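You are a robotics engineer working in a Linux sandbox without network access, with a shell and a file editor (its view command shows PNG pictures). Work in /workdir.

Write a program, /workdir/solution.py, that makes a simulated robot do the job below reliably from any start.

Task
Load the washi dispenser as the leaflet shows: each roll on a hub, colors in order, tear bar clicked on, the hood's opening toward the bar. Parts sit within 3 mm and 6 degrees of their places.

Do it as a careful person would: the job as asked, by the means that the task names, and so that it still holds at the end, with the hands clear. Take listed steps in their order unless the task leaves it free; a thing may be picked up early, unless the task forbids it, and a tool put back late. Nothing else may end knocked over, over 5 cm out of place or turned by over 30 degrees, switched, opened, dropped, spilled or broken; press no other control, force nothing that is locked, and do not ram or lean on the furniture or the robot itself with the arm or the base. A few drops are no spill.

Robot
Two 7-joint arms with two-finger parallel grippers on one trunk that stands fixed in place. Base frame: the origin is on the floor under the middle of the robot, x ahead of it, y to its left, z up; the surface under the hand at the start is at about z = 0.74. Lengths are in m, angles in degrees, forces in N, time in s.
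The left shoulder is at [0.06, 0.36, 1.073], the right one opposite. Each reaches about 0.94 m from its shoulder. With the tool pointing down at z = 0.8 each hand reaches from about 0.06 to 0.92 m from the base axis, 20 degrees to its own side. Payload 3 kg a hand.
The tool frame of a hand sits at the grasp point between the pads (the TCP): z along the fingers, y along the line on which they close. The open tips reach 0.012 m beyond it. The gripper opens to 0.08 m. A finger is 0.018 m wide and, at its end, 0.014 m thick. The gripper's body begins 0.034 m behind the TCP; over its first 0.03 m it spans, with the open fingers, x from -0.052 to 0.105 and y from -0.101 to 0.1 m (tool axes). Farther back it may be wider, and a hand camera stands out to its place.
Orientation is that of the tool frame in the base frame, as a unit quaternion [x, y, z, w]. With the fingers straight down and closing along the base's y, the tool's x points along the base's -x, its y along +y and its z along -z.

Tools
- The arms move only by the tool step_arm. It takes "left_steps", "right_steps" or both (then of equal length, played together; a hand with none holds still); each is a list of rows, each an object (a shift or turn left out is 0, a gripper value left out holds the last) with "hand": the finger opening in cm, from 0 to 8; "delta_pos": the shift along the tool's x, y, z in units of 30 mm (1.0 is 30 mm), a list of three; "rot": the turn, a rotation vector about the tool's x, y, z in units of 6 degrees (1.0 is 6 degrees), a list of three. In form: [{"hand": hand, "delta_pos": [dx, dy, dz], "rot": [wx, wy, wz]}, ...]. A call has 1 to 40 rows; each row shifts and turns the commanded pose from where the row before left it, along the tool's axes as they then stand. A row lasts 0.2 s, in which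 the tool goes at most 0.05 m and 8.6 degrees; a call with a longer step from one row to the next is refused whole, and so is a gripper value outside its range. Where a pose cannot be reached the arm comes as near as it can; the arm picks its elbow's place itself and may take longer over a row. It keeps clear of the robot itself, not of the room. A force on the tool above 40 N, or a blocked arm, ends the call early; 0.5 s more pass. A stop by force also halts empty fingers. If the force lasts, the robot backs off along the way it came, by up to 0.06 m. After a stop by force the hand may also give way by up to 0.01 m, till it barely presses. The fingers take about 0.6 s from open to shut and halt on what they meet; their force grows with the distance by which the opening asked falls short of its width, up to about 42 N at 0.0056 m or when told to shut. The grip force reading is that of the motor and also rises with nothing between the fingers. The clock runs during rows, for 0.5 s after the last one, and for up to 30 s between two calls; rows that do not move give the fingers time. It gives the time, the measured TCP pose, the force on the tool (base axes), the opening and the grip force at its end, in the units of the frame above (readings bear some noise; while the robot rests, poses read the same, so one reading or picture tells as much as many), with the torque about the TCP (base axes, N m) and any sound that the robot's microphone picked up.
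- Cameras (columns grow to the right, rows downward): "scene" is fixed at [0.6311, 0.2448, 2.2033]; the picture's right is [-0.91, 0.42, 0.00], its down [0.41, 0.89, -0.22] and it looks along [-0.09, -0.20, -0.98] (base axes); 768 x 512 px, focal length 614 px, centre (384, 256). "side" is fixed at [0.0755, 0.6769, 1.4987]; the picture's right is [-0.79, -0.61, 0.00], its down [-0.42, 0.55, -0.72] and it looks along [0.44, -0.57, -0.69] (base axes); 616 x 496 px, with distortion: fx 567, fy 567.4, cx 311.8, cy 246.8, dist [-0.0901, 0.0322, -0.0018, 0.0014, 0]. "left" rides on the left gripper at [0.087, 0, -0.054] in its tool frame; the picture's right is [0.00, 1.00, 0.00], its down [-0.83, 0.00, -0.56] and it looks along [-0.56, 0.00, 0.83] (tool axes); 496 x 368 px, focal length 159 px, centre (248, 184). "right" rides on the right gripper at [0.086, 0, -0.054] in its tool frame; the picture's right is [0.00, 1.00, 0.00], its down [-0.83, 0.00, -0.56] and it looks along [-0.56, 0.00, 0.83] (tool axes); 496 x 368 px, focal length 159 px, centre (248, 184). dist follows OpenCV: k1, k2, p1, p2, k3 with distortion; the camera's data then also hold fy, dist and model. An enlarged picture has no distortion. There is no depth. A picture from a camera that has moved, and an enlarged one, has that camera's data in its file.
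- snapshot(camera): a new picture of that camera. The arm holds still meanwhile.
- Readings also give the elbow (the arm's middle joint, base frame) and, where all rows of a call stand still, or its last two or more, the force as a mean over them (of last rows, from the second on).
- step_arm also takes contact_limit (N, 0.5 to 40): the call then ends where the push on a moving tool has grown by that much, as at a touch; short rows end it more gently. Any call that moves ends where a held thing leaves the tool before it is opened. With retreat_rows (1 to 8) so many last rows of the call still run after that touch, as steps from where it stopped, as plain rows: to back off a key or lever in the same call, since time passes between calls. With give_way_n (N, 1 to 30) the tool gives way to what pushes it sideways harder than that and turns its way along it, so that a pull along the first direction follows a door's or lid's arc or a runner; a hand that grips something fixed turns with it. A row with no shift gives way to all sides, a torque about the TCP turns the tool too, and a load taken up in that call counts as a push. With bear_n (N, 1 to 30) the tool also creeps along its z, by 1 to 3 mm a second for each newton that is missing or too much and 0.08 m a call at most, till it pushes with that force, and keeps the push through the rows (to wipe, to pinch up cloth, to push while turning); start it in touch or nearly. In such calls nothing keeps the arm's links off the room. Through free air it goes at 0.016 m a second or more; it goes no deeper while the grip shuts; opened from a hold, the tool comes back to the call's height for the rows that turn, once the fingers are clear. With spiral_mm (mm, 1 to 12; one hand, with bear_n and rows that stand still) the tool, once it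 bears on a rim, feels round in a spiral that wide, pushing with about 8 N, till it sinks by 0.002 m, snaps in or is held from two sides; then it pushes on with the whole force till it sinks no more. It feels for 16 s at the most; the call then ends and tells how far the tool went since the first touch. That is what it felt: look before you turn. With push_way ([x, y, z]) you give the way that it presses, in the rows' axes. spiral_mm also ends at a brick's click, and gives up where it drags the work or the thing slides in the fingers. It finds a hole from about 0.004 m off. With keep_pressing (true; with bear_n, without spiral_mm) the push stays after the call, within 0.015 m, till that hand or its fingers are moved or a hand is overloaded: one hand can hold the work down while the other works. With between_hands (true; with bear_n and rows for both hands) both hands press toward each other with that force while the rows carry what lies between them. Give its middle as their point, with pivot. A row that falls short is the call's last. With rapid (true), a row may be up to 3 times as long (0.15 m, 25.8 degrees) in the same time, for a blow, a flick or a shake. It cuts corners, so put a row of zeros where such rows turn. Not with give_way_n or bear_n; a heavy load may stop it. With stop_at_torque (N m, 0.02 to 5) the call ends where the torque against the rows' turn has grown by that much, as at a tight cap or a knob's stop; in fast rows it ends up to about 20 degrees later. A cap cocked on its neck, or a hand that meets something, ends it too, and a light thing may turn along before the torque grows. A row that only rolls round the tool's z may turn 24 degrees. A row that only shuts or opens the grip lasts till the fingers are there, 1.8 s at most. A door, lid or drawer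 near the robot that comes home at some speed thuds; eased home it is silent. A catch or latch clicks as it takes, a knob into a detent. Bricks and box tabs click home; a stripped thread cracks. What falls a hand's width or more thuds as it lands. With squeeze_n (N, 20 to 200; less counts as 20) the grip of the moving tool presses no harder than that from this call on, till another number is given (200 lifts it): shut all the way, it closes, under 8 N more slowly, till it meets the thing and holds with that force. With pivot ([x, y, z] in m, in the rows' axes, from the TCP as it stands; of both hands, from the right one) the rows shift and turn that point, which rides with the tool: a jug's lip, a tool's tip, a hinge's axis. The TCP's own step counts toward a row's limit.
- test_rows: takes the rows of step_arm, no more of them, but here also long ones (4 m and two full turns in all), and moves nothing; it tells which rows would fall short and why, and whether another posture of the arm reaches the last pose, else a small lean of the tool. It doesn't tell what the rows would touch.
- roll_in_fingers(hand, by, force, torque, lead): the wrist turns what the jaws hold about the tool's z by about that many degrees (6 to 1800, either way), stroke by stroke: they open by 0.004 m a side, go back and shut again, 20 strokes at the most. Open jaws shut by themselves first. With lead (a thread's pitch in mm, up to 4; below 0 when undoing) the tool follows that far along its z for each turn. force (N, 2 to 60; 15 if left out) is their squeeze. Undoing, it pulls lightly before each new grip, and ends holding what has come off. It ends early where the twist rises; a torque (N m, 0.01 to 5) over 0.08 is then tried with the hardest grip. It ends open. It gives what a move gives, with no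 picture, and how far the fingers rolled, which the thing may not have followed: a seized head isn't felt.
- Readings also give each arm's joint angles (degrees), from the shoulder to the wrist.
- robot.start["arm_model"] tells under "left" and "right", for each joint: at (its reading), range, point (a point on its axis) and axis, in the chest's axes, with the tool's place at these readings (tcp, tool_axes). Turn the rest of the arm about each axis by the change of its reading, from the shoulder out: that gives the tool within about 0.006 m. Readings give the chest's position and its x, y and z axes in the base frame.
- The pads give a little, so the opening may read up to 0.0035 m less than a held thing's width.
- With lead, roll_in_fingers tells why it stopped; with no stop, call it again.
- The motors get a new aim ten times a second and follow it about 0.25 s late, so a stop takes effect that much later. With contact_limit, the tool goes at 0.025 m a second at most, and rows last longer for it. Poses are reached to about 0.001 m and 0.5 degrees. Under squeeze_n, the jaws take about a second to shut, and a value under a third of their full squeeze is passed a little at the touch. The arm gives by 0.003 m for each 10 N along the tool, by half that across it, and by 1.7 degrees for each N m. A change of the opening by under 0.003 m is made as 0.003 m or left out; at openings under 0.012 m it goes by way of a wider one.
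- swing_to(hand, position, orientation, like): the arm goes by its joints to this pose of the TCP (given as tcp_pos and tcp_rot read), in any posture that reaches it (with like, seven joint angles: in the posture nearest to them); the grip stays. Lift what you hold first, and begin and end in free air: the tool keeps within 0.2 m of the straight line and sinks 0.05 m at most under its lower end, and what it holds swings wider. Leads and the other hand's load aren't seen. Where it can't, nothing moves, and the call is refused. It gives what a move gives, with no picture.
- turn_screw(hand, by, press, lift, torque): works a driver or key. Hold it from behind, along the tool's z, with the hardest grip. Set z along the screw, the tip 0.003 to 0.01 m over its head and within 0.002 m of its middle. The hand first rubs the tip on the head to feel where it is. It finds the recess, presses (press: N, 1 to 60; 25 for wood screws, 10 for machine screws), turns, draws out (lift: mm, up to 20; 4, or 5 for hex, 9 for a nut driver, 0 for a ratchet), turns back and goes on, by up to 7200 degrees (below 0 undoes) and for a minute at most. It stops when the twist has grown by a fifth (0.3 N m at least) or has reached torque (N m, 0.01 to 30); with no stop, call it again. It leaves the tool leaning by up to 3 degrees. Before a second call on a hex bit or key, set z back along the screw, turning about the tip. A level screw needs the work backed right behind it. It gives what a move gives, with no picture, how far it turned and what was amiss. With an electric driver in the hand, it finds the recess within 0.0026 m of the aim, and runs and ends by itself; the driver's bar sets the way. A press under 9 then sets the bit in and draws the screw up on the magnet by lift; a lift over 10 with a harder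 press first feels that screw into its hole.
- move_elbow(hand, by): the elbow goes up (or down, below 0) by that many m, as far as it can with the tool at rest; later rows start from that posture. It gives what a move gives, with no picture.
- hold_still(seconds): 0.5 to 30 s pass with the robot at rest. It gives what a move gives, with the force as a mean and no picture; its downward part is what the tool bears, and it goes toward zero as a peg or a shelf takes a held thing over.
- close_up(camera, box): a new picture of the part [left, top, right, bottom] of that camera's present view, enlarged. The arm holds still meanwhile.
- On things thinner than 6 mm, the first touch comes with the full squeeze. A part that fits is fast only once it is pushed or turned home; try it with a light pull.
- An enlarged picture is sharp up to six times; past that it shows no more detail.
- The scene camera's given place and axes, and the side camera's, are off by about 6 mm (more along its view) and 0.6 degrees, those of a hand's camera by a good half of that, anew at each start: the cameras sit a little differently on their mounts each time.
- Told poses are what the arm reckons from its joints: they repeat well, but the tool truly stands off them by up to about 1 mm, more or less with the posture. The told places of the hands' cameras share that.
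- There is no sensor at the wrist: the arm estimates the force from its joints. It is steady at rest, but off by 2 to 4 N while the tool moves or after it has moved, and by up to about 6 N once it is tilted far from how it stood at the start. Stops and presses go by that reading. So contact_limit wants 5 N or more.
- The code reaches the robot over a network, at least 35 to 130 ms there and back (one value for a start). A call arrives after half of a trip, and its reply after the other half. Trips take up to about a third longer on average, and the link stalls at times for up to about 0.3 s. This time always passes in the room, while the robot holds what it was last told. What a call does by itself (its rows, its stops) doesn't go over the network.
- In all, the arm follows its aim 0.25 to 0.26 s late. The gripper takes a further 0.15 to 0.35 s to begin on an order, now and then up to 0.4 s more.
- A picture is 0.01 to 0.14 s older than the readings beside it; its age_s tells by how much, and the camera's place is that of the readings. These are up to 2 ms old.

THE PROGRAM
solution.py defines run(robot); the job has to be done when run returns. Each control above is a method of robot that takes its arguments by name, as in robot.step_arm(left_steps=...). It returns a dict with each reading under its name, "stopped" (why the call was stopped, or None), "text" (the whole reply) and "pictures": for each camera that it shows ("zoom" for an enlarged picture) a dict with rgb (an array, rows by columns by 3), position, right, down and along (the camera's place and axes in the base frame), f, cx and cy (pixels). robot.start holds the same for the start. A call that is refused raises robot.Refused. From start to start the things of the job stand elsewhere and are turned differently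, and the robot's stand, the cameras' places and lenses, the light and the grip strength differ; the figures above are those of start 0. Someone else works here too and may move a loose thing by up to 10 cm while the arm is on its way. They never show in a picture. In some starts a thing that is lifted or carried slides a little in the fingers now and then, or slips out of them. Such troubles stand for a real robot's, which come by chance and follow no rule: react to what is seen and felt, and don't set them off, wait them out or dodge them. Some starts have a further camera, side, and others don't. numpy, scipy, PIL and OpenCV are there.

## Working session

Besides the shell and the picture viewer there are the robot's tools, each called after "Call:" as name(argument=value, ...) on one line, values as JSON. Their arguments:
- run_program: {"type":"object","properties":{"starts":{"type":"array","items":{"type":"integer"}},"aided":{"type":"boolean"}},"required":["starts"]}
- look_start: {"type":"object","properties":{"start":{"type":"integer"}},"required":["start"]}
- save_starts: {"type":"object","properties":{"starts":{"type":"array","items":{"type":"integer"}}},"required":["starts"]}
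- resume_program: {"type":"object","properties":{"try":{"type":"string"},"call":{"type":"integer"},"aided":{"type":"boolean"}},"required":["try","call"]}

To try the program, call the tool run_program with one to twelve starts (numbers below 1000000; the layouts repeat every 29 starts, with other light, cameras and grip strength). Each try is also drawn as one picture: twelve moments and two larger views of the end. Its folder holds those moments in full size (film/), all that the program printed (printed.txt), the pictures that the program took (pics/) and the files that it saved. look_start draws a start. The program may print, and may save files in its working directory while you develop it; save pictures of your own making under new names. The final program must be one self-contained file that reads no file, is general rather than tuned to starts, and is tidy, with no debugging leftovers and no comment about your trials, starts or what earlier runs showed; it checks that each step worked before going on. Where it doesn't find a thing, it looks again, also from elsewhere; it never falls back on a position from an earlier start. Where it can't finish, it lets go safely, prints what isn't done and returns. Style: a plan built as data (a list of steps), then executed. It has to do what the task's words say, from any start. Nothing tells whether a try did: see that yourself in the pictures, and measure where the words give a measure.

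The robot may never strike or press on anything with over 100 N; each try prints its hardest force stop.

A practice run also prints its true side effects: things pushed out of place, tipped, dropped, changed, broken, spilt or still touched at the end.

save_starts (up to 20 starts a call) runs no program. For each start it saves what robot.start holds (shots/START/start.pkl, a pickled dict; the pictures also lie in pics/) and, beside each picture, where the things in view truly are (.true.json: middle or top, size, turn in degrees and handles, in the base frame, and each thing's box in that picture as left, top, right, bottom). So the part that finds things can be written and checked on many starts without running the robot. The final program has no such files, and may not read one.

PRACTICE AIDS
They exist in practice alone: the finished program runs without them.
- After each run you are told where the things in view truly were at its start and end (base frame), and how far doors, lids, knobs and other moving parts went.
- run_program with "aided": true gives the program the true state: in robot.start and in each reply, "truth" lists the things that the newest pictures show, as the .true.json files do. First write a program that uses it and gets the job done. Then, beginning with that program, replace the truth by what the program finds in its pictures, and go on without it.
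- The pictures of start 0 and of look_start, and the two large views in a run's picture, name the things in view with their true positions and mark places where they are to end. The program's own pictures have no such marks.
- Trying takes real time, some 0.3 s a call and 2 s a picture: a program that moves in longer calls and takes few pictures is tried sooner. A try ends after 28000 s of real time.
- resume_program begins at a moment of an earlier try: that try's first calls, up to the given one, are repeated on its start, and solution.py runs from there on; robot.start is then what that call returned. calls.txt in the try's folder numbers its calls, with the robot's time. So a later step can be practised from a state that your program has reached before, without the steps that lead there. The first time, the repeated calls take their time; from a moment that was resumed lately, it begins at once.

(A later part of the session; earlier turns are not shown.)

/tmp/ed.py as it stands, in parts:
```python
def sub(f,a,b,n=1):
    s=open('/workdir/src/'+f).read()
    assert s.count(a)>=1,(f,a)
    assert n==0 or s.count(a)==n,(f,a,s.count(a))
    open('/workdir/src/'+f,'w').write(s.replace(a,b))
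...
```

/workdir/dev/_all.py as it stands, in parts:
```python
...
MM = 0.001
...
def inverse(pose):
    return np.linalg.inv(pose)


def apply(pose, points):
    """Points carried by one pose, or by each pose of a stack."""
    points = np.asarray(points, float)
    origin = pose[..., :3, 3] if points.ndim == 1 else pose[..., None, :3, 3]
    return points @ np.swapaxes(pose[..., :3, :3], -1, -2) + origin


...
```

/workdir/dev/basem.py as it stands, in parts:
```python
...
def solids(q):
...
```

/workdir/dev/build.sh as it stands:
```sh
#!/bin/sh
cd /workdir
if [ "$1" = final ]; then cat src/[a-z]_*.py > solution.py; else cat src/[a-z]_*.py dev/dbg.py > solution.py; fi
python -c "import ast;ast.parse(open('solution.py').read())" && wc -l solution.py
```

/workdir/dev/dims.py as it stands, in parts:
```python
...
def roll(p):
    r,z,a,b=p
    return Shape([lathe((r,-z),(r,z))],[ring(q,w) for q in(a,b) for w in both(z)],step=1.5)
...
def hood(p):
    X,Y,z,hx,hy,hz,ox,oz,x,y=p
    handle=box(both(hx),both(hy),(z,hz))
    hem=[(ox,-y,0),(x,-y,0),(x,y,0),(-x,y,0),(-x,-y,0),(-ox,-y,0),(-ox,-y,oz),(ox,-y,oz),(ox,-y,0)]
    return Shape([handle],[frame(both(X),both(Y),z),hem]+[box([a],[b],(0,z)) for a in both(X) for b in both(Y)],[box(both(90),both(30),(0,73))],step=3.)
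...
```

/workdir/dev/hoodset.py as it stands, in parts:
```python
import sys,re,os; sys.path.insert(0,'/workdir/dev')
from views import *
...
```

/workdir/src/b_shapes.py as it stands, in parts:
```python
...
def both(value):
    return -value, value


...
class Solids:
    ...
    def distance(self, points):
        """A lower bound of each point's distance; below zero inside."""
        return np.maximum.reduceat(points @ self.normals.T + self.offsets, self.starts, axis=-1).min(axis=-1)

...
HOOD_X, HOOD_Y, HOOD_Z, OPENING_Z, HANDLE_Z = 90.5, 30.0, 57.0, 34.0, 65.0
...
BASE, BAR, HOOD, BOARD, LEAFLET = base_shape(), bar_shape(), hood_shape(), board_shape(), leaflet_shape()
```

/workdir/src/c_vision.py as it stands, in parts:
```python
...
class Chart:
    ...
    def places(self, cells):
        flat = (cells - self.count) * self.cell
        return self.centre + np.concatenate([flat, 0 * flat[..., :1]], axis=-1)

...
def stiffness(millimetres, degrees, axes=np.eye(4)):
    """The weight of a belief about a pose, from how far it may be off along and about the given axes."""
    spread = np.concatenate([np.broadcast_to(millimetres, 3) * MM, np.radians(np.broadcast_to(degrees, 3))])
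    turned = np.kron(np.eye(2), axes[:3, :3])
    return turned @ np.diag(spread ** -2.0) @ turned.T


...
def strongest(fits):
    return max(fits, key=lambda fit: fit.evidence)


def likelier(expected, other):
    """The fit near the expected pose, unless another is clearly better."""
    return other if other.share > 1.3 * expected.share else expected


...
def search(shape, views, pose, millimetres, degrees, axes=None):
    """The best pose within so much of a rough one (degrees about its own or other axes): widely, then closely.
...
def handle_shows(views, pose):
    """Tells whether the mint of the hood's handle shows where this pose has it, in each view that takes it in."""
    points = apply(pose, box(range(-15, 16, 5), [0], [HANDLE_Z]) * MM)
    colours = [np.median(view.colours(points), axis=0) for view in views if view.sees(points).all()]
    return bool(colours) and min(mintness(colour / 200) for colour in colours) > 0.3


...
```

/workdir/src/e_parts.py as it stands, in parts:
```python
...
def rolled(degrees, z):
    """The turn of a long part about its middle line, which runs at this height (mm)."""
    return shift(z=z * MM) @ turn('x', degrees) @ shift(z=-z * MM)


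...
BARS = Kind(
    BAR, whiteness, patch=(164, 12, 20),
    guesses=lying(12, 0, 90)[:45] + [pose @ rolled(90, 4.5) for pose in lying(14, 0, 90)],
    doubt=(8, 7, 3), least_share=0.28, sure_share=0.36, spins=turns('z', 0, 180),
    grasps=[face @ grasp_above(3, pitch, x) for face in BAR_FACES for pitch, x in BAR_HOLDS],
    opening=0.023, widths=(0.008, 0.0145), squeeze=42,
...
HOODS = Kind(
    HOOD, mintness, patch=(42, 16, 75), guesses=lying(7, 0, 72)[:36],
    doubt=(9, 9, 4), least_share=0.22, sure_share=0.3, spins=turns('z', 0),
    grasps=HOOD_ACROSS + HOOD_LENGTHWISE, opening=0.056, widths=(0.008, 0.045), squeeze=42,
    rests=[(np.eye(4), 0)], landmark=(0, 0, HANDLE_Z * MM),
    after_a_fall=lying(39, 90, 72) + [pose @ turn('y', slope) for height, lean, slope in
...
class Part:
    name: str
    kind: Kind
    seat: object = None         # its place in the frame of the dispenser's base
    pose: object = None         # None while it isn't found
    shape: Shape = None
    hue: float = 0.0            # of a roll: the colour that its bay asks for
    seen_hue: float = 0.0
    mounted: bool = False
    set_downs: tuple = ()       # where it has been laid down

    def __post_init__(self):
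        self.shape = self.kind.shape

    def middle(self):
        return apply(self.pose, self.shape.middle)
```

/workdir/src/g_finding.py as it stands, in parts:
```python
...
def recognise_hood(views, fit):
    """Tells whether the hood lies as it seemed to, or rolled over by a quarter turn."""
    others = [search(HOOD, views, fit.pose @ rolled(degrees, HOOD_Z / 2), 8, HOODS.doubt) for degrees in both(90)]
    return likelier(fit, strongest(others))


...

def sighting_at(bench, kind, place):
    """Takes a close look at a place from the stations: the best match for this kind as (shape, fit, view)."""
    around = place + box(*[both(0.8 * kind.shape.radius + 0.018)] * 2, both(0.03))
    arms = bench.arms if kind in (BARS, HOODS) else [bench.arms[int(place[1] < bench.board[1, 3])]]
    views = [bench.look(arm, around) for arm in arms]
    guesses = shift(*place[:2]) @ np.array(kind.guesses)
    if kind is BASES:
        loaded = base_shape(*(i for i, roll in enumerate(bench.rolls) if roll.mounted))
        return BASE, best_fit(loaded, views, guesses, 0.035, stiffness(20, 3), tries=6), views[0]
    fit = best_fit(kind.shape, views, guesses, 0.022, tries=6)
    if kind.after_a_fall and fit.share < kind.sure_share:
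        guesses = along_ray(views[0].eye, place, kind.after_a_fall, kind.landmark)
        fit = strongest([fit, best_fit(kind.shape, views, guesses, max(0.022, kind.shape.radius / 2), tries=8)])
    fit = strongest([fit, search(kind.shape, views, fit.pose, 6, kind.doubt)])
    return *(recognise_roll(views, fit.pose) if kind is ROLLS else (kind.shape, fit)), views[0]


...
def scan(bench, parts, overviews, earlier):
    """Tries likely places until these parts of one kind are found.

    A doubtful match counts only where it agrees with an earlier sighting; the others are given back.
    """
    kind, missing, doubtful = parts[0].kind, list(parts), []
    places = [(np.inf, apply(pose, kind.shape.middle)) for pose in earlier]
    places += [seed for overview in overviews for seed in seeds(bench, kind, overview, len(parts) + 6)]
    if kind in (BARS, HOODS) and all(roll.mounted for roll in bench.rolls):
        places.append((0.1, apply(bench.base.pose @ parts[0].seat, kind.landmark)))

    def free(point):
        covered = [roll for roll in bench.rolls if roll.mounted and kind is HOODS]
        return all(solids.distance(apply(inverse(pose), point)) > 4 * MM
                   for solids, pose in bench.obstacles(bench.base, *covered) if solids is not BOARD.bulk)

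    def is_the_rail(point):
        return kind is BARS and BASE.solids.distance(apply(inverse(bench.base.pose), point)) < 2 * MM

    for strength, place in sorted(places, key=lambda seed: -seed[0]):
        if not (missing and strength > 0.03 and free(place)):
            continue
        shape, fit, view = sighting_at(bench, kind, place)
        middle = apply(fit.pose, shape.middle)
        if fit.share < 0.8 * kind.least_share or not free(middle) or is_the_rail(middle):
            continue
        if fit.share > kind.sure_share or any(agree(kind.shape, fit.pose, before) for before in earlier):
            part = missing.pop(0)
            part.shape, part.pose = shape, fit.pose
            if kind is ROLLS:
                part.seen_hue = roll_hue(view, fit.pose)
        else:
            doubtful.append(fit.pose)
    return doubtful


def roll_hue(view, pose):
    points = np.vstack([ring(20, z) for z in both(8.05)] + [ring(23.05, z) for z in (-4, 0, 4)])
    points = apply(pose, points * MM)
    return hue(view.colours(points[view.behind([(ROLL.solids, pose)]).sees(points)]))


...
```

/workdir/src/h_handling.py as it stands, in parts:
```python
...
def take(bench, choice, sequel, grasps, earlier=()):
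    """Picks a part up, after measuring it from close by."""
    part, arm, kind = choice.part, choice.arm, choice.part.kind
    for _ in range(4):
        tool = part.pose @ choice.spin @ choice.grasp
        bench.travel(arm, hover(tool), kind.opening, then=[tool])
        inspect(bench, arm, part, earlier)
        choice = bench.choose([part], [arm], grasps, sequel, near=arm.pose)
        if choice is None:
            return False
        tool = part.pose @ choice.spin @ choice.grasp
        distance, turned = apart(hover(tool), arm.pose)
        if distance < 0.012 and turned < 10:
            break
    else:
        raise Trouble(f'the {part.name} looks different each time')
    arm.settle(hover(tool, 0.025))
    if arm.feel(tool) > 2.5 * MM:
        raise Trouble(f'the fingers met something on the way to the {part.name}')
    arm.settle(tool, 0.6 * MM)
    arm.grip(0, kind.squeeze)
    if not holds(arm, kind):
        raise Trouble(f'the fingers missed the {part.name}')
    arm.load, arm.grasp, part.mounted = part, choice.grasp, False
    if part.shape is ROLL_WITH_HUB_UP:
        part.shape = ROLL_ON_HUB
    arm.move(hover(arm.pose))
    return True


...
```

```bash
cd /workdir; cp -r src dev/src_030; cat > /tmp/e1.py <<'EOF'
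import sys; sys.path.insert(0,'/workdir/dev')
from ed import *
sub('c_vision.py', "for colour in colours) > 0.3", "for colour in colours) > 0.4")
sub('g_finding.py', '''    others = [search(HOOD, views, fit.pose @ rolled(degrees, HOOD_Z / 2), 8, HOODS.doubt) for degrees in both(90)]
    return likelier(fit, strongest(others))
''', '''    if handle_shows(views, fit.pose):
        return fit
    others = [search(HOOD, views, fit.pose @ rolled(degrees, HOOD_Z / 2), 8, HOODS.doubt) for degrees in both(90)]
    return likelier(fit, strongest(others))
''')
sub('g_finding.py', '''def sighting_at(bench, kind, place):
    """Takes a close look at a place from the stations: the best match for this kind as (shape, fit, view)."""
''', '''def sighting_at(bench, kind, place, fallen):
    """Takes a close look at a place from the stations: the best match for this kind as (shape, fit, views)."""
''')
sub('g_finding.py', "stiffness(20, 3), tries=6), views[0]", "stiffness(20, 3), tries=6), views")
sub('g_finding.py', "    if kind.after_a_fall and fit.share < kind.sure_share:", "    if fallen and fit.share < kind.sure_share:")
sub('g_finding.py', "else (kind.shape, fit)), views[0]", "else (kind.shape, fit)), views")
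sub('g_finding.py', '''    if kind in (BARS, HOODS) and all(roll.mounted for roll in bench.rolls):
        places.append''', '''    fallen = kind.shape.turned or parts[0].lifted
    if kind in (BARS, HOODS) and fallen:
        places.append''')
sub('g_finding.py', '''    def is_the_rail(point):
        return kind is BARS and BASE.solids.distance(apply(inverse(bench.base.pose), point)) < 2 * MM

''', '''    def mistaken(pose, views):
        """The base's rail looks much like the tear bar, and the board's nests like the clear hood."""
        if kind is BARS:
            return BASE.solids.distance(apply(inverse(bench.base.pose) @ pose, BAR.middle)) < 2 * MM
        return kind is HOODS and not handle_shows(views, pose)

''')
sub('g_finding.py', '''        shape, fit, view = sighting_at(bench, kind, place)
        middle = apply(fit.pose, shape.middle)
        if fit.share < 0.8 * kind.least_share or not free(middle) or is_the_rail(middle):
''', '''        shape, fit, views = sighting_at(bench, kind, place, fallen)
        if fit.share < 0.8 * kind.least_share or not free(apply(fit.pose, shape.middle)) or mistaken(fit.pose, views):
''')
sub('g_finding.py', "roll_hue(view, fit.pose)\n        else", "roll_hue(views[0], fit.pose)\n        else")
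sub('e_parts.py', "    mounted: bool = False\n", "    lifted: bool = False        # once it has been in a hand, it may have fallen\n    mounted: bool = False\n")
sub('h_handling.py', "    arm.load, arm.grasp, part.mounted = part, choice.grasp, False\n", "    arm.load, arm.grasp, part.lifted, part.mounted = part, choice.grasp, True, False\n")
EOF
python /tmp/e1.py; cat dev/dbg.py; cat dev/drop.py; cat dev/sum.py
```

```text
# ================================================================ development harness
import pickle, sys, time, traceback
_LOG, _VIEWS, _S = open('log.txt', 'w'), [], dict(depth=0, truth=[], t=0.0, calls=0)
_NAMES = {id(v): k for k, v in list(globals().items()) if isinstance(v, (Shape,))}
_SOL = {id(v.solids): k for k, v in list(globals().items()) if isinstance(v, Shape)}
def log(*a):
    print(f"{_S['t']:5.0f} c{_S['calls']:<3} v{len(_VIEWS):<3}", ' ' * _S['depth'], *a, file=_LOG, flush=True)
def _f(x, n=1): return '(' + ','.join(f'{v:.{n}f}' for v in np.ravel(x)) + ')'
def vs_truth(part):
    if part.pose is None: return f'{part.name}: none'
    key = {ROLLS: 'roll', HUBS: 'hub', BARS: 'bar', HOODS: 'hood', BASES: 'base'}[part.kind]
    m = apply(part.pose, part.kind.shape.middle)
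    s = f'{part.name} {_NAMES[id(part.shape)]} {_f(m, 3)} t{tilt(part.pose):.0f}' + ('' if part.shape.turned else f' y{heading(part.pose):.1f}')
    T = [t for t in _S['truth'] if key in t['name']]
    if T:
        t = min(T, key=lambda t: np.linalg.norm(t['centre'] - m))
        s += f" err{_f((m - t['centre']) * 1000)} T{t['tilt']:.0f}" + ('' if part.shape.turned else f" Y{t['yaw']}")
    return s
def seat_error(part):
    key = {ROLLS: 'roll', BARS: 'bar', HOODS: 'hood'}[part.kind]
    B = [t for t in _S['truth'] if 'base' in t['name']]; T = [t for t in _S['truth'] if key in t['name']]
    if not (B and T): return part.name
    base = shift(*B[0]['centre'][:2], BOARD_Z) @ turn('z', B[0]['yaw']); m = apply(base @ part.seat, part.kind.shape.middle)
    t = min(T, key=lambda t: np.linalg.norm(t['centre'] - m))
    return f"{t['name']} {_f((t['centre'] - m) @ base[:3, :3] * 1000)} T{t['tilt']:.0f}" + (f" dY{wrap(t['yaw'] - B[0]['yaw']):.0f}" if key != 'roll' else '')
class _Robot:
    def __init__(s, r): s._r = r; s.start = r.start; s.Refused = r.Refused
    def __getattr__(s, n):
        def call(**k):
            rep = getattr(s._r, n)(**k); _S['calls'] += 1
            _S['t'] = rep.get('time_s', _S['t'])
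            if n == 'close_up': _S['truth'] = rep.get('truth', []); _S['pic'] = rep['pictures']['zoom']
            if n == 'test_rows' and 'every row is in reach' not in rep['text']: log('test_rows:', rep['text'][:160].replace('\n', ' '))
            if rep.get('stopped'): log('STOP', rep['stopped'][:150])
            for line in rep.get('text', '').split('\n'):
                if 'heard' in line: log('SOUND', line[:100])
            return rep
        return call
_look = Bench.look
def _look2(bench, self, points, *subjects):
    v = _look(bench, self, points, *subjects); p = _S['pic']
    v.rec = dict(side=self.side, tool=self.pose, width=self.width, corr=self.correction, truth=_S['truth'], fits={},
                 who=[f.name for f in traceback.extract_stack()[-7:-1] if f.name not in ('w', 'look', '<listcomp>', '<lambda>', 'execute')][-2:],
                 blockers=[(_SOL[id(s)], q) for s, q in v.blockers if id(s) in _SOL], load=self.load and (_NAMES[id(self.load.shape)], self.load.pose),
                 jpg=cv2.imencode('.jpg', p['rgb'][..., :3], [1, 97])[1], cam={k: p[k] for k in p if k != 'rgb'})
    _VIEWS.append(v.rec); return v
Bench.look = _look2
_print = print
def print(*a, **k):
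    if 'file' not in k:
        _S['n'] = _S.get('n', 0) + 1; log('PRINT', *a)
        a = [str(x)[:130] for x in a]
        if _S['n'] > 4 and not a[0].startswith(('Not done', 'The disp', 'Trace', 'FINAL')): return
    _print(*a, **k)
_refine = refine
def refine(shape, views, pose, belief, reach=2 * MM):
    f = _refine(shape, views, pose, belief, reach)
    for v in views:
        if hasattr(v, 'rec'):
            old = v.rec['fits'].get(_NAMES.get(id(shape), 'BASE'))
            if old is None or f.evidence > old[2]: v.rec['fits'][_NAMES.get(id(shape), 'BASE')] = (getattr(v, 'frame', np.eye(4)) @ f.pose, f.share, f.evidence)
    return f
_within = View.within
def _within2(v, axes):
    w = _within(v, axes); w.frame = getattr(v, 'frame', np.eye(4)) @ axes; return w
View.within = _within2
def _shares(n=1): return ' '.join(f'{k}:{f[1]:.2f}' for r in _VIEWS[-n:] for k, f in r['fits'].items())
def _wrap(name, after=None, owner=None):
    fn = getattr(owner, name) if owner else globals()[name]
    def w(*a, **k):
        if after is None: log('>', name, *[x.name for x in a if isinstance(x, Part)], *[x.side for x in a if isinstance(x, Arm)])
        _S['depth'] += 1; t = time.process_time()
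        try: r = fn(*a, **k)
        except Trouble as e:
            log('!', name, e, _shares()); raise
        finally: _S['depth'] -= 1
        if after: log(name, after(r, *a), *([f'[{time.process_time() - t:.0f}s]'] if time.process_time() - t > 3 else []))
        return r
    setattr(owner, name, w) if owner else globals().__setitem__(name, w)
for _n in 'insert_hub hang_roll click_bar put_hood_on ferry hand_over set_down withdraw turn_bar_over empty_hands drag_clear poise_over'.split(): _wrap(_n)
def _tool(p): return f"{_f(p[:3, 3], 3)} yaw{heading(p @ FINGERS_DOWN):.0f} lean{angle(p[:3, 2], -UP):.0f}"
_wrap('survey', lambda r, b, *a: ''.join('\n        ' + vs_truth(p) + (f' h{p.seen_hue:.0f}' if p.kind is ROLLS else '') for p in b.parts if p.pose is not None))
_wrap('find_leaflet', lambda r, b, a: f'{a.side} {r.share:.2f}')
_wrap('printed_hues', lambda r, *a: _f(r, 0))
_wrap('find_board', lambda r, b: f'{_shares(8)} {_f(b.board[:2, 3], 3)}')
_wrap('read_leaflet', lambda r, b: f'{_shares(2)} {_f([x.hue for x in b.rolls], 0)}')
_wrap('calibrate_camera', lambda r, b, a: f'{a.side} {_shares(4)} {_f(change_between(np.eye(4), a.correction) * 1000)} {vs_truth(b.base)}')
_wrap('inspect', lambda r, b, a, p, *x: f'{_shares()} {vs_truth(p)}')
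_wrap('examine', lambda r, b, p: f'{_shares(1)} {vs_truth(p)} ' + (_f([openness(v, p.pose, s) for s in (-1, 1) for v in r], 2) if p.kind is HOODS else f'holes {holes_show(r, p.pose):.2f}'))
_wrap('measure_load', lambda r, b, a, *x: f'{_shares()} w{a.width * 1000:.1f} held{_f(inverse(a.grasp)[:3, 3] * 1000)} ax{_f(np.degrees(a.grasp[2, :3]), 0)} {vs_truth(a.load)}')
_wrap('track', lambda r, b, f, v, *x: f'{_shares(1)} {vs_truth(f)}')
_wrap('confirm_mounted', lambda r, b, p, v: f'{r} {_shares()} {seat_error(p)}')
_wrap('roll_hue', lambda r, *a: f'{r:.0f}') if 0 else None
_wrap('unwind', lambda r, a: f'{a.side} {_f(a.joints, 0)}', Arm)
_wrap('travel', lambda r, b, a, *x: f'{a.side[0]} {_tool(a.pose)} J{_f(a.joints, 0)}', Bench)
_wrap('choose', lambda r, *a: 'none' if r is None else f'{r.part.name} {r.arm.side} cost {r.cost:.1f} {_tool(r.part.pose @ r.spin @ r.grasp)}', Bench)
_wrap('feel', lambda r, a, *x: f'short {r * 1000:.1f}', Arm)
_STATES = []
_choose = Bench.choose
def _choose2(b, *a, **k):
    _STATES.append(dict(board=b.board, leaflet=b.leaflet, t=_S['t'], parts=[(p.pose, _NAMES[id(p.shape)], p.mounted) for p in b.parts])); return _choose(b, *a, **k)
Bench.choose = _choose2
_run = run
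def run(robot):
    try: _run(_Robot(robot))
    except Exception: log(traceback.format_exc()); _print(traceback.format_exc()[-600:])
    finally:
        log('END cpu', round(time.process_time())); pickle.dump(_VIEWS, open('views.pkl', 'wb')); pickle.dump(_STATES, open('bench.pkl', 'wb'))
_wrap('vantage', lambda r, b, a, f, s, h: f'{_f((r - raised(f.pose @ s @ a.grasp, h))[:3, 3] * 1000, 0)}')
# practice only: let go of a part while it is carried toward the base
_seed = None
_PENDING = {}
_vant = vantage
def vantage(bench, arm, fixture, seat, height):
    global _seed
    r = _vant(bench, arm, fixture, seat, height)
    if _seed is None:
        _seed = np.random.default_rng(int(abs(bench.base.pose[0, 3] * 1e3)) + int(abs(bench.base.pose[1, 3] * 1e3)) // 20 + SALT)
        for k in DROP: _PENDING.setdefault(k, []).append(_seed.uniform(*SPAN))
    key = arm.load.name
    if _PENDING.get(key) and fixture is bench.base: _S['drop'] = _PENDING[key].pop()
    return r
_move = Arm.move
def _move2(self, *path, opening=None):
    if self.load and _S.get('drop') is not None:
        if _S['drop'] > 1: _S['drop'] = (_S['drop'] - 1) * 2
        else:
            rows = self.rows(path, 0.03, 8.0); k = max(int(len(rows) * _S.pop('drop')), 1)
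            w = self.width
            rows[max(k - 3, 0)]['hand'] = 100 * (w + 0.012)
            self.send(rows[:k + 3]); self.grip(0)
            log('DROPPED', self.load.name, _f(self.load.middle(), 3))
            raise Trouble('practice drop')
    return _move(self, *path, opening=opening)
Arm.move = _move2
import sys,re,glob
for f in sorted(glob.glob(f'/workdir/runs/{sys.argv[1]}*/log.txt')):
    L=open(f).read().split('\n'); name=f.split('/')[-2]
    print(name, [l.split()[0]+'s '+l.split()[-1] for l in L if 'END cpu' in l], 'ferry',sum('> ferry' in l for l in L),'unwind',sum('unwind' in l for l in L),'stops',sum('STOP' in l for l in L))
    n=0
    for i,l in enumerate(L):
        if ('PRINT' in l and 'is loaded' not in l) or 'Traceback' in l or 'confirm_mounted False' in l or 'other arm' in l:
            n+=1
            if n<=int(sys.argv[2]) if len(sys.argv)>2 else n<=5 or 'Not done' in l or 'loaded' in l: print('   ',i+1,re.sub(r'\s+',' ',l)[:170])
    E=[re.search(r'(\(.*?\))',l).group(1) for l in L if 'confirm_mounted True' in l and '(' in l]
    if E and max(abs(float(x)) for e in E for x in e[1:-1].split(','))>2: print('    seats',*E)
    T='\n'.join(L); h=re.findall(r'printed_hues (\S+)',T); print('    hues',*h,re.findall(r'roll \d .* h(-?\d+)',T)[:5],'hood',*re.findall(r'examine .*hood HOOD.* Y\S+ (\(\S+\))',T)[-1:],*re.findall(r'confirm_mounted True .*hood.* (dY\S+)',T))
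```

```bash
cd /workdir; dev/build.sh
```

```text
2123 solution.py
```

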